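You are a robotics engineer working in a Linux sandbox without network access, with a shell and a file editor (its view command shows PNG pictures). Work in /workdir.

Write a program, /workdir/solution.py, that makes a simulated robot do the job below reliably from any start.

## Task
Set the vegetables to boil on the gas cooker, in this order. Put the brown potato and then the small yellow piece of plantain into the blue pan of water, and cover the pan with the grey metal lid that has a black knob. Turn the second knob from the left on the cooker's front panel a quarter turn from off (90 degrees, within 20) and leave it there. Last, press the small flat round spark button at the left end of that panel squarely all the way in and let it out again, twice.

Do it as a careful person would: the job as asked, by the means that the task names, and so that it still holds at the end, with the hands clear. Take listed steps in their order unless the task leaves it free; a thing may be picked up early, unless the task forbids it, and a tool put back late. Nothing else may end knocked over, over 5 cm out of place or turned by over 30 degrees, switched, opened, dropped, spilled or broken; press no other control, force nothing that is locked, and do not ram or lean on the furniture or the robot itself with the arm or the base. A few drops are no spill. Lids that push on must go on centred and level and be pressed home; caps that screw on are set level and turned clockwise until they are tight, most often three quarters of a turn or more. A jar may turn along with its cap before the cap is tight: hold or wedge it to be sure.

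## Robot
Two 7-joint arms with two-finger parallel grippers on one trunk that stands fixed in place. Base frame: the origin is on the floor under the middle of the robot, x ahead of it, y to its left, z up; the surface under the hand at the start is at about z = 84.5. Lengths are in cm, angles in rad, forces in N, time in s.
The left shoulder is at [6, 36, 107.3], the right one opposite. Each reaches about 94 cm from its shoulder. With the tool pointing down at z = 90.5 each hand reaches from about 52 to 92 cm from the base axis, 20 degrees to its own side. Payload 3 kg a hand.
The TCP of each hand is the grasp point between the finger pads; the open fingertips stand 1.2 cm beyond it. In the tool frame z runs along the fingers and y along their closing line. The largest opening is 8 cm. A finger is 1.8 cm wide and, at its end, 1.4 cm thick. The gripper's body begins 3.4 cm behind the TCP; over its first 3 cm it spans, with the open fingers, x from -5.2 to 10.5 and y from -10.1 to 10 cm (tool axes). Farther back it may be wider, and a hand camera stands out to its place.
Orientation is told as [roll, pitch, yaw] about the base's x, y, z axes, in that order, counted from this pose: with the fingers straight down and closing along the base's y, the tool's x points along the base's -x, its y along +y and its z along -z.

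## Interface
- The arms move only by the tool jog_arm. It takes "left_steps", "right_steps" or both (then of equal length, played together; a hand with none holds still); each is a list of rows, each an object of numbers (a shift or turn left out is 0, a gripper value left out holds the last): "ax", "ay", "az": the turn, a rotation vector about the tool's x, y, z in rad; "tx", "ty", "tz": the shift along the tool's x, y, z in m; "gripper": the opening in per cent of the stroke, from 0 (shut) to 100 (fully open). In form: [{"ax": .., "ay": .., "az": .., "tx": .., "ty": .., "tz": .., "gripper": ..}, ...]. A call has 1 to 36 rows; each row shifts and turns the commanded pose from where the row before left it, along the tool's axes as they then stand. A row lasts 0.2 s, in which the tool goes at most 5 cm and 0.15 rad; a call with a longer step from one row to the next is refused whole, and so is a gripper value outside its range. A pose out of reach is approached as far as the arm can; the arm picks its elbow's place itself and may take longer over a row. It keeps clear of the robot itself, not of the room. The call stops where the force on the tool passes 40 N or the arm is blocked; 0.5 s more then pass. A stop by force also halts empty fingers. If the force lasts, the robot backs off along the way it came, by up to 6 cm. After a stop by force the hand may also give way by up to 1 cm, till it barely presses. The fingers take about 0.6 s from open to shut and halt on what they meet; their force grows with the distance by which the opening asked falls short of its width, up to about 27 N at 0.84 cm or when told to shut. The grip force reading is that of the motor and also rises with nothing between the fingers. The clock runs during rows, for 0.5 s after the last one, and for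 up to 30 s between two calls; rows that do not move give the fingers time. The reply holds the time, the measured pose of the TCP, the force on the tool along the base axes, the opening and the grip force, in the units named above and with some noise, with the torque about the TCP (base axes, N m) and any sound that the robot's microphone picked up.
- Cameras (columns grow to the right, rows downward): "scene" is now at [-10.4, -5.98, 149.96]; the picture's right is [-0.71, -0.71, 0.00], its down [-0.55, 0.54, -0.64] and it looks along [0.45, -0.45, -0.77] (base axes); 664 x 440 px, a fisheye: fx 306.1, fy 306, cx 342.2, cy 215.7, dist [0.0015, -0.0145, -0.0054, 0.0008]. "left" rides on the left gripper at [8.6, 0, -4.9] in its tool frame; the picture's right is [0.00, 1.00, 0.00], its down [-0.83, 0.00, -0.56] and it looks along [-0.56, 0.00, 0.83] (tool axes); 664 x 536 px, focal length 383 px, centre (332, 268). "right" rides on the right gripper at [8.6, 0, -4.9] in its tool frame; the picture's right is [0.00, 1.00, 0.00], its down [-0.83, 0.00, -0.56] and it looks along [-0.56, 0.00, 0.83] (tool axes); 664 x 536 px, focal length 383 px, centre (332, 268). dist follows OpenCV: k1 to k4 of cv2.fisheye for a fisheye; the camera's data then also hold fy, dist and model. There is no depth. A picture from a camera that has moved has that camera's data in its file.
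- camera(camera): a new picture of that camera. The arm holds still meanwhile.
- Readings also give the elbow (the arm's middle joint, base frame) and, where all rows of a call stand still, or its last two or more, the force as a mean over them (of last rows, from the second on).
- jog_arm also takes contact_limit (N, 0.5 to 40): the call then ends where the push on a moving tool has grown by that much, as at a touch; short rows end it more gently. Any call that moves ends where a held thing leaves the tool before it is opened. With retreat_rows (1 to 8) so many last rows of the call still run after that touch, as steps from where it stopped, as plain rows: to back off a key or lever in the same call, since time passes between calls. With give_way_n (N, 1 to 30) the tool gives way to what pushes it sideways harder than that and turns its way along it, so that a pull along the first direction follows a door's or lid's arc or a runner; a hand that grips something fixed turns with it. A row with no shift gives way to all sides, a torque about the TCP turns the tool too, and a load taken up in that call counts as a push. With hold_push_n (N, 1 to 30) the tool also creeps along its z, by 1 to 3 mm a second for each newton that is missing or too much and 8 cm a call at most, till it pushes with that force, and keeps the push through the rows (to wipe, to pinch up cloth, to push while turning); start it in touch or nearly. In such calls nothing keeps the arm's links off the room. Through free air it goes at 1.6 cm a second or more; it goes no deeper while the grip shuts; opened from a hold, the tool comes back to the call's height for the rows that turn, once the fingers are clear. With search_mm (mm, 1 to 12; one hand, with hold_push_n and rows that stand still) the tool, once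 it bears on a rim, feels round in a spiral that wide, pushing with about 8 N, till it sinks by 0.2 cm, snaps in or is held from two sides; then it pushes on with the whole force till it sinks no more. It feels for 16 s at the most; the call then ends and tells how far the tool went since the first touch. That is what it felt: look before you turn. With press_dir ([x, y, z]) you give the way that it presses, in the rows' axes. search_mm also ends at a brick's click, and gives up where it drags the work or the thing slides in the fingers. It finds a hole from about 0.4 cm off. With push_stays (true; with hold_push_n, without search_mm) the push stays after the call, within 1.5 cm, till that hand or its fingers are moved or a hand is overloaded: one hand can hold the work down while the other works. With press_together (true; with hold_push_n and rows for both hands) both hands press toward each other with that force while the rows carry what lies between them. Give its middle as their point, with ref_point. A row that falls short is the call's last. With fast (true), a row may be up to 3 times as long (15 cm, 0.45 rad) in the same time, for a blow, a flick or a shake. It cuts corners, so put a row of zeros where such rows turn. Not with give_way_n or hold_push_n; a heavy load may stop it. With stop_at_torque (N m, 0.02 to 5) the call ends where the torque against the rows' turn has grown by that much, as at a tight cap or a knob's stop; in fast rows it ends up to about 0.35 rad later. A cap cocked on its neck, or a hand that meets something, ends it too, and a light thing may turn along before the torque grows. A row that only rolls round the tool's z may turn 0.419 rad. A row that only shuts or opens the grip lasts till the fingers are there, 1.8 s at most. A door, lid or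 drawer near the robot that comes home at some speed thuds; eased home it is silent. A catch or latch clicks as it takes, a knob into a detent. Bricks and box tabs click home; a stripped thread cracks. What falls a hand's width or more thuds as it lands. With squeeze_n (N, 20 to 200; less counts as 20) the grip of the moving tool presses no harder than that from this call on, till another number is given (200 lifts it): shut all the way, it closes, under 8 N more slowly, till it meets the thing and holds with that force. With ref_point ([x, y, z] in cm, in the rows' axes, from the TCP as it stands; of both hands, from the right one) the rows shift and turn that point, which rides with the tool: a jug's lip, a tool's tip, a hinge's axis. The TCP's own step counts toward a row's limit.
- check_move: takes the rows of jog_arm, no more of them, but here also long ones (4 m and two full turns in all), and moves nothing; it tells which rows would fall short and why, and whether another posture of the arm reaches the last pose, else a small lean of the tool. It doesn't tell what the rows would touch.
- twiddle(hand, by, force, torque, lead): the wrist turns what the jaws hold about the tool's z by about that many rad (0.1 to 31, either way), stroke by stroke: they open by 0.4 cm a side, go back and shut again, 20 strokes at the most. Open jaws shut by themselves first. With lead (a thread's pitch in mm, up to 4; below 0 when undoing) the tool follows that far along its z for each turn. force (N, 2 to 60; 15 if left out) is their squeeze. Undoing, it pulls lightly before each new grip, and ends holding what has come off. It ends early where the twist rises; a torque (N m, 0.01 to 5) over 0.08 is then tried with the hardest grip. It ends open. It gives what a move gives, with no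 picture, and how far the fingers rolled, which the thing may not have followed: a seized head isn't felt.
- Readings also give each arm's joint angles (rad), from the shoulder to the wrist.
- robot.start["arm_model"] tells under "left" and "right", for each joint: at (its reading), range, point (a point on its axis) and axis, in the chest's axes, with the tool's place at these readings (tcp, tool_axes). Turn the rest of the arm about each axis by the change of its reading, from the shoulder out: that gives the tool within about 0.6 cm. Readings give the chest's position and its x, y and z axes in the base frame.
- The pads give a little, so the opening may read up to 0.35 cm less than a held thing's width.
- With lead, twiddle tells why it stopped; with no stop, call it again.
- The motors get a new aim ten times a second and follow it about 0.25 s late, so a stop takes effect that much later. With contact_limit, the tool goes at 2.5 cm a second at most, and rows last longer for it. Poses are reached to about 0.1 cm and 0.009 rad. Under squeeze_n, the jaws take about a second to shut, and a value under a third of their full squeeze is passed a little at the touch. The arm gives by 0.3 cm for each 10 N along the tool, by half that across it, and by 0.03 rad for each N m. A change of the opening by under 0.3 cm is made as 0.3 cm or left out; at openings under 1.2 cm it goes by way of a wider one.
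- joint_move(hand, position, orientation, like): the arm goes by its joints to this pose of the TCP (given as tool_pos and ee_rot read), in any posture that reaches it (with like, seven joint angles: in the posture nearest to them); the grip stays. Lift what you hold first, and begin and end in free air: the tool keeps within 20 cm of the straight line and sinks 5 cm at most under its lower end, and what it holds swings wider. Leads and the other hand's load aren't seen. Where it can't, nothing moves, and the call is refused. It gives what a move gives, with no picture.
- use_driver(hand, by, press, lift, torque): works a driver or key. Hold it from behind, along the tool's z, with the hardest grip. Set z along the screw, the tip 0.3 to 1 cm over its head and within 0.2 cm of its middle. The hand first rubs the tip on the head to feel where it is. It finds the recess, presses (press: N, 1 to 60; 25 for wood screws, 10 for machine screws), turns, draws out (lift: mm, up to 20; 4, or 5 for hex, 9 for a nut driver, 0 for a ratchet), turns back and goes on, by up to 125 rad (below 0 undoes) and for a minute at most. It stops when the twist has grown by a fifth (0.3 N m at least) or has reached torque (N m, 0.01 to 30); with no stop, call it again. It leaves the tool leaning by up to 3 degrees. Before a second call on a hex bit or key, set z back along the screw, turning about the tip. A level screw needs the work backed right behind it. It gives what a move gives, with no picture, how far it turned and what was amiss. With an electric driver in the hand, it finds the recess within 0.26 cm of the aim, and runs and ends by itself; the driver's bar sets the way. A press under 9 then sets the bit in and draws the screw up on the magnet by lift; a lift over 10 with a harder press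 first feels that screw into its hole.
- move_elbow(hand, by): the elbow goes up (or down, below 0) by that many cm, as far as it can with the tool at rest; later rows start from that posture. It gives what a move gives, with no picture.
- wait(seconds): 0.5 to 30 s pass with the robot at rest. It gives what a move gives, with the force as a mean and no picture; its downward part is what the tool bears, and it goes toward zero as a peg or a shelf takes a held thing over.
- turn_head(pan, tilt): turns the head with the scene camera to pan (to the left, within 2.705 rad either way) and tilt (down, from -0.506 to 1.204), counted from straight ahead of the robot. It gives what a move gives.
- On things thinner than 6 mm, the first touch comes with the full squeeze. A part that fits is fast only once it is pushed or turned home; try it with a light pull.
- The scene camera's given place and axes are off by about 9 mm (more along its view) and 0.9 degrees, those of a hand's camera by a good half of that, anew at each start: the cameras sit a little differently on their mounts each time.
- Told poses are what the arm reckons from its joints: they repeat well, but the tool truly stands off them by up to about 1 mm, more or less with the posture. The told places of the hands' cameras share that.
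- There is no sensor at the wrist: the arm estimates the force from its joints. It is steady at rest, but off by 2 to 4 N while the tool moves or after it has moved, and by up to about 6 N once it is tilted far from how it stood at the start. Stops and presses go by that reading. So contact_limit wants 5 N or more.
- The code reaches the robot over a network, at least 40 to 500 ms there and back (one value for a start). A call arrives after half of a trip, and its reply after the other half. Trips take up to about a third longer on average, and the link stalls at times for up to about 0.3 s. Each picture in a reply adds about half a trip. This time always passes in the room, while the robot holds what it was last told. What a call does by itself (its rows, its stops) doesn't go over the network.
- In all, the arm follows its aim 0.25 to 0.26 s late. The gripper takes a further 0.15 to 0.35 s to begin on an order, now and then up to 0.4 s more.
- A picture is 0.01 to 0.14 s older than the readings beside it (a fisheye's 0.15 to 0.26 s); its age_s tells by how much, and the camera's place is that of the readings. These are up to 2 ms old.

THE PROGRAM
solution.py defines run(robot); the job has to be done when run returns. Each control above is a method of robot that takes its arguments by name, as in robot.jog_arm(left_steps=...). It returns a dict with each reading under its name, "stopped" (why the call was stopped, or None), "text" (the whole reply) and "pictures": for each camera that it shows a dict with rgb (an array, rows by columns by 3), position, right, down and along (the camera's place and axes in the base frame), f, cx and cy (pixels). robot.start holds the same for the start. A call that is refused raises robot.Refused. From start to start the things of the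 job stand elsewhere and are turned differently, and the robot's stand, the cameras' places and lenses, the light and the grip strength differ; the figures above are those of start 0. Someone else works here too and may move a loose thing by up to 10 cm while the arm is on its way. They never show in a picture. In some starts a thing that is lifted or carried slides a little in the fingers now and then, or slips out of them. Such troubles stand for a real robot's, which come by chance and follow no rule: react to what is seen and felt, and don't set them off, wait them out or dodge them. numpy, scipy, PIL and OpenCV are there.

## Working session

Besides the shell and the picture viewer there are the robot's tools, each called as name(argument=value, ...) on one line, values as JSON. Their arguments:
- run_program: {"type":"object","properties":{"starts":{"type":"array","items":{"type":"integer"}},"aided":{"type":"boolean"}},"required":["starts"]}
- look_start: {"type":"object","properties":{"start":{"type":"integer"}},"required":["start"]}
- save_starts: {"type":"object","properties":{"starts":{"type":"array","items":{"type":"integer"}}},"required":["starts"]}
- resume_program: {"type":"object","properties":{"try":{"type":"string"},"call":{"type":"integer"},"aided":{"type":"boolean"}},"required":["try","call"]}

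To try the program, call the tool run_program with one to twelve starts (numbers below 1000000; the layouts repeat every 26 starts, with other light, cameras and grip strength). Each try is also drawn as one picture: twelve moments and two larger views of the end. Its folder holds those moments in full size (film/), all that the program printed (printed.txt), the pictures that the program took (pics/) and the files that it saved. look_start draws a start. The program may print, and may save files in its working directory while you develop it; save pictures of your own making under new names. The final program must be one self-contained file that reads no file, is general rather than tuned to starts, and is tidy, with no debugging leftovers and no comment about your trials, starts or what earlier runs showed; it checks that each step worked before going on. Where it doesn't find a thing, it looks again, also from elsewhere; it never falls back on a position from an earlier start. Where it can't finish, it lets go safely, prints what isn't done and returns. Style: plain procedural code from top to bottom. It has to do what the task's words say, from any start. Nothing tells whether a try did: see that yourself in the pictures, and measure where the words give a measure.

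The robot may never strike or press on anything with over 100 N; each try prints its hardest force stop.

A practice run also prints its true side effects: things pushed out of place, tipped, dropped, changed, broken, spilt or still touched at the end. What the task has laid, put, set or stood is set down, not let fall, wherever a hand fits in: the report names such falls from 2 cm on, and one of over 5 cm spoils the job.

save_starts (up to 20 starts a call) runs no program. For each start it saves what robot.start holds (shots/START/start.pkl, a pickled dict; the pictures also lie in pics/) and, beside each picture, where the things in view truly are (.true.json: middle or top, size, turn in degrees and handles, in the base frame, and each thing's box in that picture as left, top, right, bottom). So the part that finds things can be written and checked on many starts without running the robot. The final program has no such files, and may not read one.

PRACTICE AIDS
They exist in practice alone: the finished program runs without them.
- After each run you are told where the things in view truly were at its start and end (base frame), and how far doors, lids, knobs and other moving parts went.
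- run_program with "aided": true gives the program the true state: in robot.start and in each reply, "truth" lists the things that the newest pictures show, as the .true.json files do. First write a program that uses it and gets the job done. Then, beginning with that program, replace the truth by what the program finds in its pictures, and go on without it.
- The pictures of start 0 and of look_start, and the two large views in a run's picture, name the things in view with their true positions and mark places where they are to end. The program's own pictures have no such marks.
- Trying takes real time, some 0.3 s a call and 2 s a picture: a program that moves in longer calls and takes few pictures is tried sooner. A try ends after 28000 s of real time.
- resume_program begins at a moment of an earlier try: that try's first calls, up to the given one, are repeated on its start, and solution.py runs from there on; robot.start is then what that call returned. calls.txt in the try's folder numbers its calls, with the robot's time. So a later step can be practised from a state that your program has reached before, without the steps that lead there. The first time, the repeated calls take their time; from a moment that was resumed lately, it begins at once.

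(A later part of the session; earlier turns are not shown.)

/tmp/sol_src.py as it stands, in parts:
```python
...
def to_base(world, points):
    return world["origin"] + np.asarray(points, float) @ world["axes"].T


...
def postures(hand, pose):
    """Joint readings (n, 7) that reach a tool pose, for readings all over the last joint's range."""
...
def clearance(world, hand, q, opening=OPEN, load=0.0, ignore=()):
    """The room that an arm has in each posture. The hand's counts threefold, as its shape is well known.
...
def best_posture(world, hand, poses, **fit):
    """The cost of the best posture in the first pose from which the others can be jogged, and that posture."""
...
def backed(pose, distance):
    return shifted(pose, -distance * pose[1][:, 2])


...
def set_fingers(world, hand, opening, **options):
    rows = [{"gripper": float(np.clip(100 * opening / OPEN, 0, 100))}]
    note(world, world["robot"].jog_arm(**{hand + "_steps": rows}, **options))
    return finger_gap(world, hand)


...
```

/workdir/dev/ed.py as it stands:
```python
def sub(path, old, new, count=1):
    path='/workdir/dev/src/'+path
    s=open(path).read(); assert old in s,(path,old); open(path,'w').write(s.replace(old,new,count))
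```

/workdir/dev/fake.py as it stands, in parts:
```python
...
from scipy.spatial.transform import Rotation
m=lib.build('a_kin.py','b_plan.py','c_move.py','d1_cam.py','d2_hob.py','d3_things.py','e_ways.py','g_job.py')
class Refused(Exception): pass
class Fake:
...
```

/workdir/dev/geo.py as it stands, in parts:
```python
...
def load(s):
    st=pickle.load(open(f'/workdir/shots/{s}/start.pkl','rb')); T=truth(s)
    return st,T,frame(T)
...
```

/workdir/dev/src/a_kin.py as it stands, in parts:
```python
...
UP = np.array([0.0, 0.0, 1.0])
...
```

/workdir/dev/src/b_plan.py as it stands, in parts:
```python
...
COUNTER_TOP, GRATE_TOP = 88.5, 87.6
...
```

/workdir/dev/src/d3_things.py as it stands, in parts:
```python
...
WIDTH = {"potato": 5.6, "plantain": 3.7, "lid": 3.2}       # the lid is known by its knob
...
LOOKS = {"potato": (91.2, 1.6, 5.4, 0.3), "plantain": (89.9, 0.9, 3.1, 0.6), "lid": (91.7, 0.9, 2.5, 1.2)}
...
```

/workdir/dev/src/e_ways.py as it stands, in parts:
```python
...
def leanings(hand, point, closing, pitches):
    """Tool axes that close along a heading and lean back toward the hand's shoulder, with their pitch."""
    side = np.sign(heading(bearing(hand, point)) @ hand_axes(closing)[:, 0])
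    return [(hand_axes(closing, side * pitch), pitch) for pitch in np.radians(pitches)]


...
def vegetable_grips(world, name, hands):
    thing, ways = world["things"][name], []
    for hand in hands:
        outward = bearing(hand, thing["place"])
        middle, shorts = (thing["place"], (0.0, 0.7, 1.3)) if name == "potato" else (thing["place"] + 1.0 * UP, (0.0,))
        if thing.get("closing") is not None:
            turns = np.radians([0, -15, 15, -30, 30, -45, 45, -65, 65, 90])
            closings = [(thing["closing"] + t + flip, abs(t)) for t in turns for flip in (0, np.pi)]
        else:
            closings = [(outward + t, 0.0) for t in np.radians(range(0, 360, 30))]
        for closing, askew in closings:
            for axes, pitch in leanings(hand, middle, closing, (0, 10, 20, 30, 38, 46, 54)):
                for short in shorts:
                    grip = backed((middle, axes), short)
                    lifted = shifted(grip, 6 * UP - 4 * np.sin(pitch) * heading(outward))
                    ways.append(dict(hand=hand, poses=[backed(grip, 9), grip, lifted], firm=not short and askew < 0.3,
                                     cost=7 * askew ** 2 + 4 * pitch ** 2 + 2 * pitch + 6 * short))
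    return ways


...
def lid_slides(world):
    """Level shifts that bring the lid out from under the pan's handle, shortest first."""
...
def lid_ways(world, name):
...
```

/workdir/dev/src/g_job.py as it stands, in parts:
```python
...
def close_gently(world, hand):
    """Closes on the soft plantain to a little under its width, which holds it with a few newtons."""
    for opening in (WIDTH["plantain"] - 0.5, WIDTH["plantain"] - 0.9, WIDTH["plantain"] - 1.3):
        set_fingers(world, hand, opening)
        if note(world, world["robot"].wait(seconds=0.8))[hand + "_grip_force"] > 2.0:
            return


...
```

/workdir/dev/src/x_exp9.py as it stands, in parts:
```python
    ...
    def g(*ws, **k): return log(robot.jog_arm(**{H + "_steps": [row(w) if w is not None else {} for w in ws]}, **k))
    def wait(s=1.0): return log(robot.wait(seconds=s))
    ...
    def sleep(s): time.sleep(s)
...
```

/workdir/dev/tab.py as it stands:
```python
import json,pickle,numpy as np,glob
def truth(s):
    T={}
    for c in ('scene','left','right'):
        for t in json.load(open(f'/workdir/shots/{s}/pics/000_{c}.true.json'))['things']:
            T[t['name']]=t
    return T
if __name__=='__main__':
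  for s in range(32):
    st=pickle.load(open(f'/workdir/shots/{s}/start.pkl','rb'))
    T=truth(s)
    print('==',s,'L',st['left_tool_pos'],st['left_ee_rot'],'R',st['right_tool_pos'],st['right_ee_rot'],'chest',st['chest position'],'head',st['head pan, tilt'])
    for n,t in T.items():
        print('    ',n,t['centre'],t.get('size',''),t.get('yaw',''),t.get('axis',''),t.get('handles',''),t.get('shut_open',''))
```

resume_program(try="049_start36", call=23, aided=true)

```text
start 36: the program ran to its end; ended at 54 s after 4 calls; force stops 0; side effects: plantain piece broken; picture: runs/065_start36/film.png
truly, at the start (base frame, cm): potato middle [61.5, -20.0, 91.2], turned 50.0 degrees; milk pan middle [47.8, -54.0, 91.9], turned -135.0 degrees; fried plantain piece middle [82.7, -39.9, 89.9], turned -54.0 degrees; pot lid middle [41.4, -71.1, 89.9], turned -135.0 degrees; front left ring knob middle [35.2, -40.4, 79.8], turned to 0.0 degrees (shut 0.0, open 150.0); spark button middle [46.6, -30.2, 79.6], slid to -0.0 (shut 0.0, open 0.3); burner cap middle [36.1, -65.8, 86.3], turned -135.0 degrees; pan support middle [60.9, -57.2, 86.1], turned -135.0 degrees; pan support middle [44.2, -73.9, 86.1], turned -135.0 degrees; front right ring knob middle [29.5, -46.1, 79.8], turned to 0.0 degrees (shut 0.0, open 150.0); back left ring knob middle [40.9, -34.8, 79.8], turned to 0.0 degrees (shut 0.0, open 150.0)
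truly, at the end (base frame, cm): potato middle [61.5, -20.0, 91.2], turned 50.0 degrees; milk pan middle [47.8, -54.0, 91.9], turned -135.0 degrees; fried plantain piece middle [82.4, -39.7, 89.9], turned -53.0 degrees; pot lid middle [41.4, -71.1, 89.9], turned -135.0 degrees; front left ring knob middle [35.2, -40.4, 79.8], turned to 0.0 degrees (shut 0.0, open 150.0); spark button middle [46.6, -30.2, 79.6], slid to -0.0 (shut 0.0, open 0.3); pan support middle [60.9, -57.2, 86.1], turned -135.0 degrees; burner cap middle [69.0, -65.3, 86.3], turned -135.0 degrees; back left ring knob middle [40.9, -34.8, 79.8], turned to 0.0 degrees (shut 0.0, open 150.0)
truly, parts that move: front left ring knob turns from 0 (shut) to 150 (open) degrees: 0 at the start, 0 to 0 on the way, 0 at the end; spark button slides from 0 (shut) to 3 (open) mm: -0 at the start, -0 to -0 on the way, -0 at the end; front right ring knob turns from 0 (shut) to 150 (open) degrees: 0 at the start, 0 to 0 on the way, 0 at the end; back left ring knob turns from 0 (shut) to 150 (open) degrees: 0 at the start, 0 to 0 on the way, 0 at the end
y(1.4); y(-1.15); sleep(0.033); g(3.2); g(6) => 1.5s 5.99/0.2; 1.5s 5.99/0.1; 1.5s 3.22/33.2; 1.3s 6.03/0.0;
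```

resume_program(try="049_start36", call=23, aided=true)

```text
start 36: the program ran to its end; ended at 54 s after 4 calls; force stops 0; side effects: none; picture: runs/066_start36/film.png
truly, at the start (base frame, cm): potato middle [61.5, -20.0, 91.2], turned 50.0 degrees; milk pan middle [47.8, -54.0, 91.9], turned -135.0 degrees; fried plantain piece middle [82.7, -39.9, 89.9], turned -54.0 degrees; pot lid middle [41.4, -71.1, 89.9], turned -135.0 degrees; front left ring knob middle [35.2, -40.4, 79.8], turned to 0.0 degrees (shut 0.0, open 150.0); spark button middle [46.6, -30.2, 79.6], slid to -0.0 (shut 0.0, open 0.3); burner cap middle [36.1, -65.8, 86.3], turned -135.0 degrees; pan support middle [60.9, -57.2, 86.1], turned -135.0 degrees; pan support middle [44.2, -73.9, 86.1], turned -135.0 degrees; front right ring knob middle [29.5, -46.1, 79.8], turned to 0.0 degrees (shut 0.0, open 150.0); back left ring knob middle [40.9, -34.8, 79.8], turned to 0.0 degrees (shut 0.0, open 150.0)
truly, at the end (base frame, cm): potato middle [61.5, -20.0, 91.2], turned 50.0 degrees; milk pan middle [47.8, -54.0, 91.9], turned -135.0 degrees; fried plantain piece middle [82.4, -39.7, 89.9], turned -53.0 degrees; pot lid middle [41.4, -71.1, 89.9], turned -135.0 degrees; front left ring knob middle [35.2, -40.4, 79.8], turned to 0.0 degrees (shut 0.0, open 150.0); spark button middle [46.6, -30.2, 79.6], slid to -0.0 (shut 0.0, open 0.3); pan support middle [60.9, -57.2, 86.1], turned -135.0 degrees; burner cap middle [69.0, -65.3, 86.3], turned -135.0 degrees; back left ring knob middle [40.9, -34.8, 79.8], turned to 0.0 degrees (shut 0.0, open 150.0)
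truly, parts that move: front left ring knob turns from 0 (shut) to 150 (open) degrees: 0 at the start, 0 to 0 on the way, 0 at the end; spark button slides from 0 (shut) to 3 (open) mm: -0 at the start, -0 to -0 on the way, -0 at the end; front right ring knob turns from 0 (shut) to 150 (open) degrees: 0 at the start, 0 to 0 on the way, 0 at the end; back left ring knob turns from 0 (shut) to 150 (open) degrees: 0 at the start, 0 to 0 on the way, 0 at the end
y(1.4); y(-1.15); sleep(0.066); g(3.2); g(6) => 1.5s 5.99/0.2; 1.5s 5.99/0.1; 2.3s 3.37/11.0; 1.5s 6.07/0.0;
```

resume_program(try="049_start36", call=23, aided=true)

```text
start 36: the program ran to its end; ended at 51 s after 2 calls; force stops 0; side effects: none; picture: runs/067_start36/film.png
truly, at the start (base frame, cm): potato middle [61.5, -20.0, 91.2], turned 50.0 degrees; milk pan middle [47.8, -54.0, 91.9], turned -135.0 degrees; fried plantain piece middle [82.7, -39.9, 89.9], turned -54.0 degrees; pot lid middle [41.4, -71.1, 89.9], turned -135.0 degrees; front left ring knob middle [35.2, -40.4, 79.8], turned to 0.0 degrees (shut 0.0, open 150.0); spark button middle [46.6, -30.2, 79.6], slid to -0.0 (shut 0.0, open 0.3); burner cap middle [36.1, -65.8, 86.3], turned -135.0 degrees; pan support middle [60.9, -57.2, 86.1], turned -135.0 degrees; pan support middle [44.2, -73.9, 86.1], turned -135.0 degrees; front right ring knob middle [29.5, -46.1, 79.8], turned to 0.0 degrees (shut 0.0, open 150.0); back left ring knob middle [40.9, -34.8, 79.8], turned to 0.0 degrees (shut 0.0, open 150.0)
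truly, at the end (base frame, cm): potato middle [61.5, -20.0, 91.2], turned 50.0 degrees; milk pan middle [47.8, -54.0, 91.9], turned -135.0 degrees; fried plantain piece middle [82.7, -39.9, 89.9], turned -54.0 degrees; pot lid middle [41.4, -71.1, 89.9], turned -135.0 degrees; front left ring knob middle [35.2, -40.4, 79.8], turned to 0.0 degrees (shut 0.0, open 150.0); spark button middle [46.6, -30.2, 79.6], slid to -0.0 (shut 0.0, open 0.3); pan support middle [60.9, -57.2, 86.1], turned -135.0 degrees; burner cap middle [69.0, -65.3, 86.3], turned -135.0 degrees; back left ring knob middle [40.9, -34.8, 79.8], turned to 0.0 degrees (shut 0.0, open 150.0)
truly, parts that move: front left ring knob turns from 0 (shut) to 150 (open) degrees: 0 at the start, 0 to 0 on the way, 0 at the end; spark button slides from 0 (shut) to 3 (open) mm: -0 at the start, -0 to -0 on the way, -0 at the end; front right ring knob turns from 0 (shut) to 150 (open) degrees: 0 at the start, 0 to 0 on the way, 0 at the end; back left ring knob turns from 0 (shut) to 150 (open) degrees: 0 at the start, 0 to 0 on the way, 0 at the end
sleep(0.075); g(3.08); g(6) => 2.3s 3.22/11.0; 1.5s 6.03/0.0;
```

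resume_program(try="049_start36", call=23, aided=true)

```text
start 36: the program ran to its end; ended at 51 s after 2 calls; force stops 0; side effects: none; picture: runs/068_start36/film.png
truly, at the start (base frame, cm): potato middle [61.5, -20.0, 91.2], turned 50.0 degrees; milk pan middle [47.8, -54.0, 91.9], turned -135.0 degrees; fried plantain piece middle [82.7, -39.9, 89.9], turned -54.0 degrees; pot lid middle [41.4, -71.1, 89.9], turned -135.0 degrees; front left ring knob middle [35.2, -40.4, 79.8], turned to 0.0 degrees (shut 0.0, open 150.0); spark button middle [46.6, -30.2, 79.6], slid to -0.0 (shut 0.0, open 0.3); burner cap middle [36.1, -65.8, 86.3], turned -135.0 degrees; pan support middle [60.9, -57.2, 86.1], turned -135.0 degrees; pan support middle [44.2, -73.9, 86.1], turned -135.0 degrees; front right ring knob middle [29.5, -46.1, 79.8], turned to 0.0 degrees (shut 0.0, open 150.0); back left ring knob middle [40.9, -34.8, 79.8], turned to 0.0 degrees (shut 0.0, open 150.0)
truly, at the end (base frame, cm): potato middle [61.5, -20.0, 91.2], turned 50.0 degrees; milk pan middle [47.8, -54.0, 91.9], turned -135.0 degrees; fried plantain piece middle [82.7, -39.9, 89.9], turned -54.0 degrees; pot lid middle [41.4, -71.1, 89.9], turned -135.0 degrees; front left ring knob middle [35.2, -40.4, 79.8], turned to 0.0 degrees (shut 0.0, open 150.0); spark button middle [46.6, -30.2, 79.6], slid to -0.0 (shut 0.0, open 0.3); pan support middle [60.9, -57.2, 86.1], turned -135.0 degrees; burner cap middle [69.0, -65.3, 86.3], turned -135.0 degrees; back left ring knob middle [40.9, -34.8, 79.8], turned to 0.0 degrees (shut 0.0, open 150.0)
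truly, parts that move: front left ring knob turns from 0 (shut) to 150 (open) degrees: 0 at the start, 0 to 0 on the way, 0 at the end; spark button slides from 0 (shut) to 3 (open) mm: -0 at the start, -0 to -0 on the way, -0 at the end; front right ring knob turns from 0 (shut) to 150 (open) degrees: 0 at the start, 0 to 0 on the way, 0 at the end; back left ring knob turns from 0 (shut) to 150 (open) degrees: 0 at the start, 0 to 0 on the way, 0 at the end
sleep(0.09); g(3.08); g(6) => 2.3s 3.22/11.0; 1.5s 6.03/0.0;
```

```bash
cd /workdir/dev; cat > queue.txt <<'E'
g(3.08); g(6)
sleep(0.025); g(3.08); g(6)
sleep(0.06); g(3.08); g(6)
g(3.08); wait(); g(6)
sleep(0.025); g(3.08); wait(); g(6)
sleep(0.05); g(3.08); wait(); g(6)
sleep(0.075); g(3.08); wait(); g(6)
E
```

```text
(no output)
```

resume_program(try="049_start36", call=23, aided=true)

```text
start 36: the program ran to its end; ended at 51 s after 2 calls; force stops 0; side effects: none; picture: runs/069_start36/film.png
truly, at the start (base frame, cm): potato middle [61.5, -20.0, 91.2], turned 50.0 degrees; milk pan middle [47.8, -54.0, 91.9], turned -135.0 degrees; fried plantain piece middle [82.7, -39.9, 89.9], turned -54.0 degrees; pot lid middle [41.4, -71.1, 89.9], turned -135.0 degrees; front left ring knob middle [35.2, -40.4, 79.8], turned to 0.0 degrees (shut 0.0, open 150.0); spark button middle [46.6, -30.2, 79.6], slid to -0.0 (shut 0.0, open 0.3); burner cap middle [36.1, -65.8, 86.3], turned -135.0 degrees; pan support middle [60.9, -57.2, 86.1], turned -135.0 degrees; pan support middle [44.2, -73.9, 86.1], turned -135.0 degrees; front right ring knob middle [29.5, -46.1, 79.8], turned to 0.0 degrees (shut 0.0, open 150.0); back left ring knob middle [40.9, -34.8, 79.8], turned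 to 0.0 degrees (shut 0.0, open 150.0)
truly, at the end (base frame, cm): potato middle [61.5, -20.0, 91.2], turned 50.0 degrees; milk pan middle [47.8, -54.0, 91.9], turned -135.0 degrees; fried plantain piece middle [82.7, -39.9, 89.9], turned -54.0 degrees; pot lid middle [41.4, -71.1, 89.9], turned -135.0 degrees; front left ring knob middle [35.2, -40.4, 79.8], turned to 0.0 degrees (shut 0.0, open 150.0); spark button middle [46.6, -30.2, 79.6], slid to -0.0 (shut 0.0, open 0.3); pan support middle [60.9, -57.2, 86.1], turned -135.0 degrees; burner cap middle [69.0, -65.3, 86.3], turned -135.0 degrees; back left ring knob middle [40.9, -34.8, 79.8], turned to 0.0 degrees (shut 0.0, open 150.0)
truly, parts that move: front left ring knob turns from 0 (shut) to 150 (open) degrees: 0 at the start, 0 to 0 on the way, 0 at the end; spark button slides from 0 (shut) to 3 (open) mm: -0 at the start, -0 to -0 on the way, -0 at the end; front right ring knob turns from 0 (shut) to 150 (open) degrees: 0 at the start, 0 to 0 on the way, 0 at the end; back left ring knob turns from 0 (shut) to 150 (open) degrees: 0 at the start, 0 to 0 on the way, 0 at the end
g(3.08); g(6) => 2.2s 3.22/11.0; 1.5s 6.03/0.0;
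```

resume_program(try="049_start36", call=23, aided=true)

```text
start 36: the program ran to its end; ended at 51 s after 2 calls; force stops 0; side effects: none; picture: runs/070_start36/film.png
truly, at the start (base frame, cm): potato middle [61.5, -20.0, 91.2], turned 50.0 degrees; milk pan middle [47.8, -54.0, 91.9], turned -135.0 degrees; fried plantain piece middle [82.7, -39.9, 89.9], turned -54.0 degrees; pot lid middle [41.4, -71.1, 89.9], turned -135.0 degrees; front left ring knob middle [35.2, -40.4, 79.8], turned to 0.0 degrees (shut 0.0, open 150.0); spark button middle [46.6, -30.2, 79.6], slid to -0.0 (shut 0.0, open 0.3); burner cap middle [36.1, -65.8, 86.3], turned -135.0 degrees; pan support middle [60.9, -57.2, 86.1], turned -135.0 degrees; pan support middle [44.2, -73.9, 86.1], turned -135.0 degrees; front right ring knob middle [29.5, -46.1, 79.8], turned to 0.0 degrees (shut 0.0, open 150.0); back left ring knob middle [40.9, -34.8, 79.8], turned to 0.0 degrees (shut 0.0, open 150.0)
truly, at the end (base frame, cm): potato middle [61.5, -20.0, 91.2], turned 50.0 degrees; milk pan middle [47.8, -54.0, 91.9], turned -135.0 degrees; fried plantain piece middle [82.7, -39.9, 89.9], turned -54.0 degrees; pot lid middle [41.4, -71.1, 89.9], turned -135.0 degrees; front left ring knob middle [35.2, -40.4, 79.8], turned to 0.0 degrees (shut 0.0, open 150.0); spark button middle [46.6, -30.2, 79.6], slid to -0.0 (shut 0.0, open 0.3); pan support middle [60.9, -57.2, 86.1], turned -135.0 degrees; burner cap middle [69.0, -65.3, 86.3], turned -135.0 degrees; back left ring knob middle [40.9, -34.8, 79.8], turned to 0.0 degrees (shut 0.0, open 150.0)
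truly, parts that move: front left ring knob turns from 0 (shut) to 150 (open) degrees: 0 at the start, 0 to 0 on the way, 0 at the end; spark button slides from 0 (shut) to 3 (open) mm: -0 at the start, -0 to -0 on the way, -0 at the end; front right ring knob turns from 0 (shut) to 150 (open) degrees: 0 at the start, 0 to 0 on the way, 0 at the end; back left ring knob turns from 0 (shut) to 150 (open) degrees: 0 at the start, 0 to 0 on the way, 0 at the end
sleep(0.025); g(3.08); g(6) => 2.3s 3.22/11.0; 1.4s 6.03/0.0;
```

resume_program(try="049_start36", call=23, aided=true)

```text
start 36: the program ran to its end; ended at 51 s after 2 calls; force stops 0; side effects: none; picture: runs/071_start36/film.png
truly, at the start (base frame, cm): potato middle [61.5, -20.0, 91.2], turned 50.0 degrees; milk pan middle [47.8, -54.0, 91.9], turned -135.0 degrees; fried plantain piece middle [82.7, -39.9, 89.9], turned -54.0 degrees; pot lid middle [41.4, -71.1, 89.9], turned -135.0 degrees; front left ring knob middle [35.2, -40.4, 79.8], turned to 0.0 degrees (shut 0.0, open 150.0); spark button middle [46.6, -30.2, 79.6], slid to -0.0 (shut 0.0, open 0.3); burner cap middle [36.1, -65.8, 86.3], turned -135.0 degrees; pan support middle [60.9, -57.2, 86.1], turned -135.0 degrees; pan support middle [44.2, -73.9, 86.1], turned -135.0 degrees; front right ring knob middle [29.5, -46.1, 79.8], turned to 0.0 degrees (shut 0.0, open 150.0); back left ring knob middle [40.9, -34.8, 79.8], turned to 0.0 degrees (shut 0.0, open 150.0)
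truly, at the end (base frame, cm): potato middle [61.5, -20.0, 91.2], turned 50.0 degrees; milk pan middle [47.8, -54.0, 91.9], turned -135.0 degrees; fried plantain piece middle [82.7, -39.9, 89.9], turned -54.0 degrees; pot lid middle [41.4, -71.1, 89.9], turned -135.0 degrees; front left ring knob middle [35.2, -40.4, 79.8], turned to 0.0 degrees (shut 0.0, open 150.0); spark button middle [46.6, -30.2, 79.6], slid to -0.0 (shut 0.0, open 0.3); pan support middle [60.9, -57.2, 86.1], turned -135.0 degrees; burner cap middle [69.0, -65.3, 86.3], turned -135.0 degrees; back left ring knob middle [40.9, -34.8, 79.8], turned to 0.0 degrees (shut 0.0, open 150.0)
truly, parts that move: front left ring knob turns from 0 (shut) to 150 (open) degrees: 0 at the start, 0 to 0 on the way, 0 at the end; spark button slides from 0 (shut) to 3 (open) mm: -0 at the start, -0 to -0 on the way, -0 at the end; front right ring knob turns from 0 (shut) to 150 (open) degrees: 0 at the start, 0 to 0 on the way, 0 at the end; back left ring knob turns from 0 (shut) to 150 (open) degrees: 0 at the start, 0 to 0 on the way, 0 at the end
sleep(0.06); g(3.08); g(6) => 2.3s 3.22/11.0; 1.5s 6.03/0.0;
```

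resume_program(try="029_start16", call=88, aided=true)

```text
start 16: the program ran to its end; ended at 134 s after 3 calls; force stops 0; side effects: none; picture: runs/072_start16/film.png
truly, at the start (base frame, cm): potato middle [95.9, 27.9, 91.2], turned -65.0 degrees; milk pan middle [82.0, -14.4, 91.9], turned -90.0 degrees; fried plantain piece middle [74.7, 24.4, 89.9], turned 6.0 degrees; pot lid middle [89.5, -31.0, 89.9], turned -90.0 degrees; front left ring knob middle [63.5, -13.7, 79.8], turned to 0.0 degrees (shut 0.0, open 150.0); spark button middle [64.3, 1.6, 79.6], slid to -0.0 (shut 0.0, open 0.3); back right ring knob middle [63.5, -29.7, 79.8], turned to 0.0 degrees (shut 0.0, open 150.0); front right ring knob middle [63.5, -21.7, 79.8], turned to 0.0 degrees (shut 0.0, open 150.0); oven knob middle [63.5, -38.2, 79.8], turned to 0.0 degrees (shut 0.0, open 190.0)
truly, at the end (base frame, cm): milk pan middle [81.6, -14.1, 91.9], turned -91.0 degrees; fried plantain piece middle [74.7, 24.4, 89.9], turned 6.0 degrees; pot lid middle [89.5, -31.0, 89.9], turned -90.0 degrees; back left ring knob middle [63.5, -5.7, 79.8], turned to 0.0 degrees (shut 0.0, open 150.0); pan support middle [93.5, -7.4, 86.1], turned -90.0 degrees; dish soap tub middle [116.2, 25.5, 91.8], turned -128.0 degrees; dish sponge middle [116.2, 25.5, 93.8]
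truly, parts that move: front left ring knob turns from 0 (shut) to 150 (open) degrees: 0 at the start, 0 to 0 on the way, 0 at the end; spark button slides from 0 (shut) to 3 (open) mm: -0 at the start, -0 to -0 on the way, -0 at the end; back right ring knob turns from 0 (shut) to 150 (open) degrees: 0 at the start, 0 to 0 on the way, 0 at the end; front right ring knob turns from 0 (shut) to 150 (open) degrees: 0 at the start, 0 to 0 on the way, 0 at the end; oven knob turns from 0 (shut) to 190 (open) degrees: 0 at the start, 0 to 0 on the way, 0 at the end; back left ring knob turns from 0 (shut) to 150 (open) degrees: 0 at the start, 0 to 0 on the way, 0 at the end; hot tap turns from 0 (shut) to 120 (open) degrees: 0 at the start, 0 to 0 on the way, 0 at the end; tap spout turns from -50 (shut) to 50 (open) degrees: -42 at the start, -42 to -42 on the way, -42 at the end
g(3.08); wait(); g(6) => 1.9s 3.22/6.3; 1.6s 3.22/6.7; 1.1s 6.02/0.0;
```

resume_program(try="029_start16", call=88, aided=true)

```text
start 16: the program ran to its end; ended at 134 s after 3 calls; force stops 0; side effects: none; picture: runs/073_start16/film.png
truly, at the start (base frame, cm): potato middle [95.9, 27.9, 91.2], turned -65.0 degrees; milk pan middle [82.0, -14.4, 91.9], turned -90.0 degrees; fried plantain piece middle [74.7, 24.4, 89.9], turned 6.0 degrees; pot lid middle [89.5, -31.0, 89.9], turned -90.0 degrees; front left ring knob middle [63.5, -13.7, 79.8], turned to 0.0 degrees (shut 0.0, open 150.0); spark button middle [64.3, 1.6, 79.6], slid to -0.0 (shut 0.0, open 0.3); back right ring knob middle [63.5, -29.7, 79.8], turned to 0.0 degrees (shut 0.0, open 150.0); front right ring knob middle [63.5, -21.7, 79.8], turned to 0.0 degrees (shut 0.0, open 150.0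); oven knob middle [63.5, -38.2, 79.8], turned to 0.0 degrees (shut 0.0, open 190.0)
truly, at the end (base frame, cm): milk pan middle [81.6, -14.1, 91.9], turned -91.0 degrees; fried plantain piece middle [74.7, 24.4, 89.9], turned 6.0 degrees; pot lid middle [89.5, -31.0, 89.9], turned -90.0 degrees; back left ring knob middle [63.5, -5.7, 79.8], turned to 0.0 degrees (shut 0.0, open 150.0); pan support middle [93.5, -7.4, 86.1], turned -90.0 degrees; dish soap tub middle [116.2, 25.5, 91.8], turned -128.0 degrees; dish sponge middle [116.2, 25.5, 93.8]
truly, parts that move: front left ring knob turns from 0 (shut) to 150 (open) degrees: 0 at the start, 0 to 0 on the way, 0 at the end; spark button slides from 0 (shut) to 3 (open) mm: -0 at the start, -0 to -0 on the way, -0 at the end; back right ring knob turns from 0 (shut) to 150 (open) degrees: 0 at the start, 0 to 0 on the way, 0 at the end; front right ring knob turns from 0 (shut) to 150 (open) degrees: 0 at the start, 0 to 0 on the way, 0 at the end; oven knob turns from 0 (shut) to 190 (open) degrees: 0 at the start, 0 to 0 on the way, 0 at the end; back left ring knob turns from 0 (shut) to 150 (open) degrees: 0 at the start, 0 to 0 on the way, 0 at the end
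sleep(0.025); g(3.08); wait(); g(6) => 1.9s 3.22/6.3; 1.6s 3.22/6.7; 1.1s 6.02/0.0;
```

resume_program(try="029_start16", call=88, aided=true)

```text
start 16: the program ran to its end; ended at 134 s after 3 calls; force stops 0; side effects: none; picture: runs/074_start16/film.png
truly, at the start (base frame, cm): potato middle [95.9, 27.9, 91.2], turned -65.0 degrees; milk pan middle [82.0, -14.4, 91.9], turned -90.0 degrees; fried plantain piece middle [74.7, 24.4, 89.9], turned 6.0 degrees; pot lid middle [89.5, -31.0, 89.9], turned -90.0 degrees; front left ring knob middle [63.5, -13.7, 79.8], turned to 0.0 degrees (shut 0.0, open 150.0); spark button middle [64.3, 1.6, 79.6], slid to -0.0 (shut 0.0, open 0.3); back right ring knob middle [63.5, -29.7, 79.8], turned to 0.0 degrees (shut 0.0, open 150.0); front right ring knob middle [63.5, -21.7, 79.8], turned to 0.0 degrees (shut 0.0, open 150.0); oven knob middle [63.5, -38.2, 79.8], turned to 0.0 degrees (shut 0.0, open 190.0)
truly, at the end (base frame, cm): milk pan middle [81.6, -14.1, 91.9], turned -91.0 degrees; fried plantain piece middle [74.7, 24.4, 89.9], turned 6.0 degrees; pot lid middle [89.5, -31.0, 89.9], turned -90.0 degrees; back left ring knob middle [63.5, -5.7, 79.8], turned to 0.0 degrees (shut 0.0, open 150.0); pan support middle [93.5, -7.4, 86.1], turned -90.0 degrees; dish soap tub middle [116.2, 25.5, 91.8], turned -128.0 degrees; dish sponge middle [116.2, 25.5, 93.8]
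truly, parts that move: front left ring knob turns from 0 (shut) to 150 (open) degrees: 0 at the start, 0 to 0 on the way, 0 at the end; spark button slides from 0 (shut) to 3 (open) mm: -0 at the start, -0 to -0 on the way, -0 at the end; back right ring knob turns from 0 (shut) to 150 (open) degrees: 0 at the start, 0 to 0 on the way, 0 at the end; front right ring knob turns from 0 (shut) to 150 (open) degrees: 0 at the start, 0 to 0 on the way, 0 at the end; oven knob turns from 0 (shut) to 190 (open) degrees: 0 at the start, 0 to 0 on the way, 0 at the end; back left ring knob turns from 0 (shut) to 150 (open) degrees: 0 at the start, 0 to 0 on the way, 0 at the end
sleep(0.05); g(3.08); wait(); g(6) => 1.9s 3.23/8.6; 1.6s 3.23/9.1; 1.1s 6.03/0.0;
```

resume_program(try="029_start16", call=88, aided=true)

```text
start 16: the program ran to its end; ended at 134 s after 3 calls; force stops 0; side effects: none; picture: runs/075_start16/film.png
truly, at the start (base frame, cm): potato middle [95.9, 27.9, 91.2], turned -65.0 degrees; milk pan middle [82.0, -14.4, 91.9], turned -90.0 degrees; fried plantain piece middle [74.7, 24.4, 89.9], turned 6.0 degrees; pot lid middle [89.5, -31.0, 89.9], turned -90.0 degrees; front left ring knob middle [63.5, -13.7, 79.8], turned to 0.0 degrees (shut 0.0, open 150.0); spark button middle [64.3, 1.6, 79.6], slid to -0.0 (shut 0.0, open 0.3); back right ring knob middle [63.5, -29.7, 79.8], turned to 0.0 degrees (shut 0.0, open 150.0); front right ring knob middle [63.5, -21.7, 79.8], turned to 0.0 degrees (shut 0.0, open 150.0); oven knob middle [63.5, -38.2, 79.8], turned to 0.0 degrees (shut 0.0, open 190.0)
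truly, at the end (base frame, cm): milk pan middle [81.6, -14.1, 91.9], turned -91.0 degrees; fried plantain piece middle [74.7, 24.4, 89.9], turned 6.0 degrees; pot lid middle [89.5, -31.0, 89.9], turned -90.0 degrees; back left ring knob middle [63.5, -5.7, 79.8], turned to 0.0 degrees (shut 0.0, open 150.0); pan support middle [93.5, -7.4, 86.1], turned -90.0 degrees; dish soap tub middle [116.2, 25.5, 91.8], turned -128.0 degrees; dish sponge middle [116.2, 25.5, 93.8]
truly, parts that move: front left ring knob turns from 0 (shut) to 150 (open) degrees: 0 at the start, 0 to 0 on the way, 0 at the end; spark button slides from 0 (shut) to 3 (open) mm: -0 at the start, -0 to -0 on the way, -0 at the end; back right ring knob turns from 0 (shut) to 150 (open) degrees: 0 at the start, 0 to 0 on the way, 0 at the end; front right ring knob turns from 0 (shut) to 150 (open) degrees: 0 at the start, 0 to 0 on the way, 0 at the end; oven knob turns from 0 (shut) to 190 (open) degrees: 0 at the start, 0 to 0 on the way, 0 at the end; back left ring knob turns from 0 (shut) to 150 (open) degrees: 0 at the start, 0 to 0 on the way, 0 at the end
sleep(0.075); g(3.08); wait(); g(6) => 2.0s 3.23/8.6; 1.5s 3.23/9.1; 1.2s 6.03/0.0;
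```

```bash
cd /workdir/dev; python - <<'E'
from ed import sub
sub('e_ways.py','''        middle, shorts = (thing["place"], (0.0, 0.7, 1.3)) if name == "potato" else (thing["place"] + 1.0 * UP, (0.0,))
''','''        spare, shorts = (0.0, (0.0, 0.7, 1.3)) if name == "potato" else (0.95, (0.0,))
''')
sub('e_ways.py','''leanings(hand, middle, closing, (0, 10, 20, 30, 38, 46, 54))''','''leanings(hand, thing["place"], closing, (0, 10, 20, 30, 38, 46, 54))''')
sub('e_ways.py','''grip = backed((middle, axes), short)''','''grip = backed((thing["place"], axes), spare + short)''')
sub('g_job.py','''    """Closes on the soft plantain to a little under its width, which holds it with a few newtons."""
    for opening in (WIDTH["plantain"] - 0.5, WIDTH["plantain"] - 0.9, WIDTH["plantain"] - 1.3):
        set_fingers(world, hand, opening)
''','''    """Closes on the soft plantain to a little under its width, or else its height, which holds it lightly."""
    for size in (WIDTH["plantain"], 2 * (LOOKS["plantain"][0] - COUNTER_TOP)):
        set_fingers(world, hand, size - 0.62)
''')
E
cat > t13.py <<'E'
import fake, numpy as np, sys
m=fake.m
F=fake.Fake(13); 
w=dict(robot=F,readings=F.start,random=np.random.default_rng(0),origin=np.array([58.31,-48.77,0]),axes=np.eye(3),things={},parked=set(),held=None); w['in pan']={'potato':0,'plantain':0}
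w['things']['pan']=dict(place=m.to_base(w,(18.8,6.45,96.1)),handle=np.array([0,-1.,0])); w['things']['lid']=dict(place=m.to_base(w,(26.3,-17.2,91.7)))
print(F.w['origin'], m.lid_slides(w)[:3])
fit=dict(opening=5.5,ignore=('lid','other arm'))
for way in m.lid_ways(w,'lid'):
    if way['hand']!='right': continue
    n=[len(m.postures('right',p)) for p in way['poses']]
    if n[1]==0: continue
    best=[]
    for p in way['poses']:
        q=m.postures('right',p)
        best.append(round(float(m.clearance(w,'right',q,**fit).max()),1) if len(q) else None)
    a=way['poses'][1][1]
    print(np.round(a[:,2],2),np.round(a[:,1],2),n,best,m.best_posture(w,'right',way['poses'],**fit)[0])
E
OMP_NUM_THREADS=1 python t13.py; grep -n "lid" /workdir/runs/029_start13/log.txt | head -12 | cut -c1-200
```

```text
[ 58.5 -48.7   0. ] [[ 3.5         0.          0.        ]
 [ 3.38074039  0.90586666  0.        ]
 [ 0.90586666 -3.38074039  0.        ]]
[ 0.   -0.64 -0.77] [1. 0. 0.] [12, 10, 10, 10, 0, 20, 18, 20] [4.3, -7.1, -3.5, 2.3, None, 9.7, 5.2, 8.9] inf
[ 0.11 -0.39 -0.91] [0.97 0.26 0.  ] [14, 12, 12, 10, 0, 23, 22, 23] [8.4, -0.8, 1.7, -0.9, None, 6.3, 5.2, 5.5] inf
[ 0.14 -0.51 -0.85] [0.97 0.26 0.  ] [18, 14, 15, 14, 12, 26, 24, 26] [4.3, -3.2, -0.5, -1.0, 7.6, 8.1, 5.2, 7.4] inf
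[ 0.17 -0.62 -0.77] [0.97 0.26 0.  ] [20, 17, 17, 17, 16, 26, 26, 26] [-1.1, -5.5, -2.7, 0.6, 9.7, 9.8, 5.2, 9.3] inf
[ 0.14 -0.24 -0.96] [0.87 0.5  0.  ] [12, 10, 10, 6, 0, 23, 22, 23] [7.8, -4.4, -4.0, -5.3, None, 4.8, 5.1, 3.9] inf
[ 0.2  -0.35 -0.91] [0.87 0.5  0.  ] [19, 16, 15, 13, 13, 24, 26, 25] [8.5, -4.9, -4.9, -8.8, 6.4, 6.0, 5.2, 5.1] inf
[ 0.26 -0.46 -0.85] [0.87 0.5  0.  ] [22, 18, 18, 18, 16, 25, 28, 25] [2.3, -1.9, -4.9, -5.7, 8.3, 7.6, 5.2, 6.7] inf
[ 0.32 -0.56 -0.77] [0.87 0.5  0.  ] [26, 24, 24, 21, 21, 30, 28, 29] [-4.2, -3.1, -2.5, -5.7, 9.2, 9.6, 5.2, 8.8] inf
[ 0.19 -0.19 -0.96] [0.71 0.71 0.  ] [14, 11, 11, 10, 0, 23, 22, 23] [8.1, -8.9, -5.3, -4.5, None, 4.8, 5.1, 3.9] inf
[ 0.29 -0.29 -0.91] [0.71 0.71 0.  ] [22, 17, 16, 15, 14, 25, 27, 25] [8.8, -6.7, -9.8, -5.0, 7.0, 6.0, 5.2, 5.1] inf
[ 0.37 -0.37 -0.85] [0.71 0.71 0.  ] [22, 20, 19, 20, 17, 30, 27, 30] [3.9, -5.4, -5.7, -4.7, 9.4, 7.6, 5.2, 6.7] inf
[ 0.45 -0.45 -0.77] [0.71 0.71 0.  ] [30, 24, 26, 26, 24, 32, 30, 32] [1.0, -8.5, -5.8, -3.5, 9.3, 9.6, 5.2, 8.8] inf
[ 0.24 -0.14 -0.96] [0.5  0.87 0.  ] [15, 13, 13, 11, 6, 22, 23, 22] [8.5, -6.3, -5.3, 3.4, 5.5, 4.8, 5.1, 3.9] inf
[ 0.35 -0.2  -0.91] [0.5  0.87 0.  ] [19, 17, 17, 15, 14, 26, 25, 26] [9.8, -5.3, -5.3, 3.5, 7.7, 6.0, 5.2, 5.1] inf
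[ 0.46 -0.26 -0.85] [0.5  0.87 0.  ] [24, 24, 24, 20, 18, 27, 29, 27] [8.9, -5.4, -4.7, 3.6, 9.8, 7.6, 5.2, 6.8] inf
[ 0.56 -0.32 -0.77] [0.5  0.87 0.  ] [34, 27, 27, 28, 25, 34, 36, 34] [8.3, -7.9, -5.8, 3.8, 9.8, 9.7, 5.2, 9.0] inf
[ 0.27 -0.07 -0.96] [0.26 0.97 0.  ] [15, 12, 13, 11, 4, 24, 22, 25] [8.8, -1.9, -1.7, 8.8, 5.8, 4.8, 5.1, 3.9] inf
[ 0.39 -0.11 -0.91] [0.26 0.97 0.  ] [21, 20, 20, 15, 13, 25, 25, 25] [9.8, -1.3, -1.1, 6.2, 8.3, 6.2, 5.2, 5.3] inf
[ 0.51 -0.14 -0.85] [0.26 0.97 0.  ] [27, 21, 21, 20, 18, 31, 33, 31] [8.2, -3.5, -1.2, 3.6, 9.8, 8.2, 5.2, 7.5] inf
[ 0.62 -0.17 -0.77] [0.26 0.97 0.  ] [33, 29, 27, 27, 22, 38, 41, 38] [5.0, -2.9, -2.9, 1.0, 8.9, 10.3, 5.2, 10.0] inf
[ 0.28  0.   -0.96] [0. 1. 0.] [13, 11, 11, 9, 0, 23, 22, 23] [8.4, 4.5, 4.6, 4.1, None, 4.9, 5.1, 4.0] inf
[ 0.41  0.   -0.91] [0. 1. 0.] [19, 17, 15, 14, 14, 26, 27, 25] [9.3, 2.1, 4.1, 1.9, 8.4, 6.6, 5.2, 5.9] 3.138092241672524
[ 0.53  0.   -0.85] [0. 1. 0.] [24, 20, 20, 20, 16, 31, 31, 30] [6.3, -0.5, 1.5, -0.4, 9.2, 9.0, 5.2, 8.4] inf
[ 0.64  0.   -0.77] [0. 1. 0.] [29, 27, 27, 23, 24, 38, 40, 38] [3.2, -3.1, -1.1, -2.7, 9.8, 10.3, 5.2, 10.5] inf
[ 0.27  0.07 -0.96] [-0.26  0.97  0.  ] [12, 10, 10, 0, 0, 25, 22, 25] [8.8, -0.2, 2.5, None, None, 5.0, 5.1, 4.2] inf
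[ 0.39  0.11 -0.91] [-0.26  0.97  0.  ] [17, 15, 15, 12, 12, 26, 28, 26] [8.4, -2.5, 0.4, 0.2, 8.3, 7.0, 5.2, 6.4] inf
[ 0.51  0.14 -0.85] [-0.26  0.97  0.  ] [20, 17, 17, 17, 16, 29, 34, 29] [6.0, -4.9, -1.6, -1.1, 9.6, 9.7, 5.2, 9.3] inf
[ 0.62  0.17 -0.77] [-0.26  0.97  0.  ] [26, 22, 22, 19, 18, 33, 39, 33] [3.6, -7.1, -3.5, -2.5, 9.6, 10.2, 5.2, 10.3] inf
[ 0.35  0.2  -0.91] [-0.5   0.87  0.  ] [14, 11, 11, 7, 0, 28, 24, 28] [8.8, -4.3, -0.7, 1.5, None, 7.3, 5.2, 6.7] inf
[ 0.46  0.26 -0.85] [-0.5   0.87  0.  ] [18, 14, 14, 12, 9, 29, 31, 28] [7.3, -5.6, -2.0, 1.4, 9.4, 9.8, 5.2, 9.8] inf
[ 0.56  0.32 -0.77] [-0.5   0.87  0.  ] [20, 17, 18, 15, 15, 31, 34, 31] [6.2, -7.1, -3.5, 1.6, 9.8, 9.8, 5.2, 9.8] inf
[ 0.37  0.37 -0.85] [-0.71  0.71  0.  ] [12, 9, 9, 0, 0, 28, 28, 27] [9.7, -5.6, -2.0, None, None, 9.7, 5.2, 9.7] inf
[ 0.45  0.45 -0.77] [-0.71  0.71  0.  ] [13, 12, 12, 0, 0, 29, 29, 29] [9.8, -6.9, -3.4, None, None, 9.5, 5.2, 9.6] inf
[-0.   -0.64 -0.77] [-1.  0.  0.] [13, 8, 9, 10, 0, 23, 23, 22] [6.2, -7.1, -3.5, 2.4, None, 9.7, 5.2, 8.9] inf
[ 0.11 -0.39 -0.91] [-0.97 -0.26  0.  ] [14, 12, 11, 10, 0, 22, 24, 23] [8.4, -0.8, 1.7, 6.4, None, 6.3, 5.2, 5.5] inf
[ 0.14 -0.51 -0.85] [-0.97 -0.26  0.  ] [17, 15, 15, 15, 14, 23, 25, 24] [6.0, -3.2, -0.5, 4.6, 7.6, 8.1, 5.2, 7.4] inf
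[ 0.17 -0.62 -0.77] [-0.97 -0.26  0.  ] [21, 17, 18, 17, 16, 26, 27, 26] [3.7, -5.5, -2.7, 3.6, 9.7, 9.8, 5.2, 9.3] inf
[ 0.14 -0.24 -0.96] [-0.87 -0.5   0.  ] [13, 11, 12, 6, 0, 23, 22, 24] [7.8, 3.4, 4.9, 7.3, None, 4.8, 5.1, 3.9] inf
[ 0.2  -0.35 -0.91] [-0.87 -0.5   0.  ] [17, 13, 14, 14, 11, 25, 24, 25] [9.2, 2.0, 2.9, 4.6, 6.4, 6.0, 5.2, 5.1] 3.3182568864871778
[ 0.26 -0.46 -0.85] [-0.87 -0.5   0.  ] [21, 18, 19, 19, 17, 28, 27, 27] [6.2, -0.6, 1.4, 2.4, 8.3, 7.6, 5.2, 6.7] inf
[ 0.32 -0.56 -0.77] [-0.87 -0.5   0.  ] [26, 21, 21, 21, 20, 29, 29, 29] [3.2, -3.1, -1.1, 1.0, 9.8, 9.6, 5.2, 8.8] inf
[ 0.19 -0.19 -0.96] [-0.71 -0.71  0.  ] [14, 12, 12, 10, 0, 21, 24, 22] [8.1, 0.5, 2.4, 7.7, None, 4.8, 5.1, 3.9] inf
[ 0.29 -0.29 -0.91] [-0.71 -0.71  0.  ] [18, 15, 16, 17, 16, 25, 25, 26] [9.8, -1.6, -0.2, 5.1, 7.0, 6.0, 5.2, 5.1] inf
[ 0.37 -0.37 -0.85] [-0.71 -0.71  0.  ] [24, 21, 22, 20, 19, 28, 29, 27] [8.1, -2.8, -2.5, 3.0, 9.4, 7.6, 5.2, 6.7] inf
[ 0.45 -0.45 -0.77] [-0.71 -0.71  0.  ] [31, 26, 26, 24, 22, 32, 33, 31] [4.9, -3.6, -3.6, 1.8, 9.8, 9.6, 5.2, 8.8] inf
[ 0.24 -0.14 -0.96] [-0.5  -0.87  0.  ] [14, 12, 12, 12, 6, 23, 23, 23] [8.5, -0.7, 1.5, 9.3, 5.5, 4.8, 5.1, 3.9] inf
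[ 0.35 -0.2  -0.91] [-0.5  -0.87  0.  ] [21, 20, 19, 16, 15, 25, 25, 25] [9.8, -3.3, -1.5, 7.7, 7.7, 6.0, 5.2, 5.1] inf
[ 0.46 -0.26 -0.85] [-0.5  -0.87  0.  ] [24, 21, 21, 21, 18, 30, 30, 30] [9.7, -5.0, -4.5, 6.2, 9.8, 7.6, 5.2, 6.8] inf
[ 0.56 -0.32 -0.77] [-0.5  -0.87  0.  ] [28, 26, 28, 25, 22, 34, 35, 34] [7.0, -6.3, -6.3, 4.9, 9.7, 9.7, 5.2, 9.0] inf
[ 0.27 -0.07 -0.96] [-0.26 -0.97  0.  ] [12, 11, 11, 11, 4, 21, 23, 21] [8.3, 0.3, 2.3, 8.8, 5.8, 4.8, 5.1, 3.9] inf
[ 0.39 -0.11 -0.91] [-0.26 -0.97  0.  ] [14, 13, 13, 14, 12, 24, 24, 25] [8.3, -1.8, -0.4, 6.2, 8.3, 6.2, 5.2, 5.3] inf
[ 0.51 -0.14 -0.85] [-0.26 -0.97  0.  ] [17, 17, 17, 13, 12, 25, 28, 25] [8.2, -3.0, -2.7, 3.6, 8.2, 8.2, 5.2, 7.5] inf
[ 0.62 -0.17 -0.77] [-0.26 -0.97  0.  ] [22, 18, 18, 16, 15, 31, 34, 31] [5.0, -3.7, -3.7, 1.0, 9.8, 10.3, 5.2, 10.0] inf
[ 0.28 -0.   -0.96] [-0. -1.  0.] [7, 6, 6, 4, 0, 19, 17, 19] [8.6, 3.2, 4.7, 4.1, None, 4.9, 5.1, 4.0] inf
[ 0.41 -0.   -0.91] [-0. -1.  0.] [10, 8, 9, 6, 5, 20, 19, 20] [9.3, 2.0, 2.9, 1.9, 8.4, 6.6, 5.2, 5.9] 3.928053384710979
[ 0.53 -0.   -0.85] [-0. -1.  0.] [10, 11, 11, 7, 8, 20, 20, 20] [6.3, -0.5, 1.5, -0.4, 9.8, 9.0, 5.2, 8.4] inf
[ 0.64 -0.   -0.77] [-0. -1.  0.] [18, 11, 9, 9, 7, 24, 26, 24] [3.2, -3.1, -1.1, -2.7, 8.8, 10.3, 5.2, 10.5] inf
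[ 0.27  0.07 -0.96] [ 0.26 -0.97  0.  ] [3, 3, 0, 0, 0, 13, 13, 13] [8.8, -0.2, None, None, None, 5.0, 5.1, 4.2] inf
[ 0.39  0.11 -0.91] [ 0.26 -0.97  0.  ] [6, 2, 2, 0, 0, 12, 15, 12] [8.4, -2.5, 0.4, None, None, 7.0, 5.2, 6.4] inf
[ 0.51  0.14 -0.85] [ 0.26 -0.97  0.  ] [7, 5, 5, 3, 2, 13, 16, 13] [6.0, -4.9, -1.6, -1.1, 8.8, 9.7, 5.2, 9.3] inf
[ 0.62  0.17 -0.77] [ 0.26 -0.97  0.  ] [13, 10, 8, 8, 5, 22, 24, 23] [3.6, -7.1, -3.5, -2.5, 9.8, 9.8, 5.2, 9.8] inf
[ 0.35  0.2  -0.91] [ 0.5  -0.87  0.  ] [5, 4, 4, 2, 0, 12, 15, 12] [8.8, -4.3, -0.7, 1.5, None, 7.3, 5.2, 6.7] inf
[ 0.46  0.26 -0.85] [ 0.5  -0.87  0.  ] [7, 6, 6, 6, 4, 16, 17, 16] [7.3, -5.6, -2.0, 1.4, 9.5, 8.8, 5.2, 8.8] inf
[ 0.56  0.32 -0.77] [ 0.5  -0.87  0.  ] [9, 9, 9, 9, 6, 20, 21, 20] [6.2, -7.1, -3.5, 1.6, 9.4, 9.4, 5.2, 9.2] inf
[ 0.37  0.37 -0.85] [ 0.71 -0.71  0.  ] [9, 8, 6, 0, 0, 16, 14, 16] [9.4, -5.6, -2.0, None, None, 9.8, 5.2, 9.7] inf
[ 0.45  0.45 -0.77] [ 0.71 -0.71  0.  ] [12, 11, 11, 0, 0, 16, 18, 15] [9.7, -6.9, -3.4, None, None, 9.7, 5.2, 9.7] inf
6:   = glimpse lid -> None cpu 0.1
9:   = glimpse lid -> None cpu 0.1
16:   = glimpse lid -> None cpu 0.0
20:   = glimpse lid -> [26.07, -17.48, 91.7] cpu 0.0
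186:   = glimpse lid -> [26.17, -17.41, 91.7] cpu 0.0
187:   = sight lid -> {'place': [26.31, -17.2, 91.7]} cpu 0.0
191:   = glimpse lid -> [26.0, -17.55, 91.7] cpu 0.0
192:   = sight lid -> {'place': [26.26, -17.28, 91.7]} cpu 0.0
196:   = glimpse lid -> [25.96, -17.45, 91.7] cpu 0.0
197:   = sight lid -> {'place': [26.26, -17.12, 91.7]} cpu 0.0
198:   = measure lid -> {'place': [26.28, -17.2, 91.64], 'closing': None} cpu 0.0
205:   = glimpse lid -> [26.14, -17.08, 91.64] cpu 0.0
```

```bash
cd /workdir/dev; grep -h "pan_handle" /workdir/runs/029_start13/log.txt | head; grep -h "pan_rim" /workdir/runs/029_start13/log.txt | tail -3; python - <<'E'
import geo, numpy as np
for n in range(26):
    st,T,(o,R)=geo.load(n); print(n, np.round(o[:2],1), round(np.degrees(np.arctan2(R[1,0],R[0,0]))), end=' | ')
E
ls /workdir/shots | tr '\n' ' '
```

```text
   = pan_handle -> [-0.03, -1.0, 0.0] cpu 0.1
   = pan_handle -> [-0.0, -1.0, 0.0] cpu 0.1
   = pan_handle -> [0.03, -1.0, 0.0] cpu 0.1
   = pan_rim -> None cpu 0.0
   = pan_rim -> None cpu 0.0
   = pan_rim -> None cpu 0.0
0 [ 31.7 -44. ] -45 | 1 [ 28.1 -68.7] -45 | 2 [58.5 -8.7] 0 | 3 [ 53.5 -13.7] 0 | 4 [ 53.5 -23.7] 0 | 5 [ 48.5 -18.7] 0 | 6 [ 53.5 -13.7] 0 | 7 [53.5 -8.7] 0 | 8 [53.5 -3.7] 0 | 9 [ 58.5 -18.7] 0 | 10 [ 35.2 -40.4] -45 | 11 [58.5 -3.7] 0 | 12 [ 53.5 -23.7] 0 | 13 [ 58.5 -48.7] 0 | 14 [58.5 -3.7] 0 | 15 [ 53.5 -13.7] 0 | 16 [ 63.5 -13.7] 0 | 17 [ 53.5 -13.7] 0 | 18 [ 53.5 -13.7] 0 | 19 [ 35.2 -47.5] -45 | 20 [58.5 -8.7] 0 | 21 [ 53.5 -13.7] 0 | 22 [53.5 -3.7] 0 | 23 [ 53.5 -13.7] 0 | 24 [ 53.5 -13.7] 0 | 25 [58.5 -3.7] 0 | 0 1 10 104 105 11 114 12 123 13 130 131 14 140 149 15 157 16 17 18 183 19 2 20 21 22 23 24 25 26 27 28 29 3 30 31 32 33 34 35 36 37 38 39 4 40 41 42 43 44 45 46 47 48 49 5 50 51 52 53 6 62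 65 68 7 71 78 79 8 88 9 97 
```

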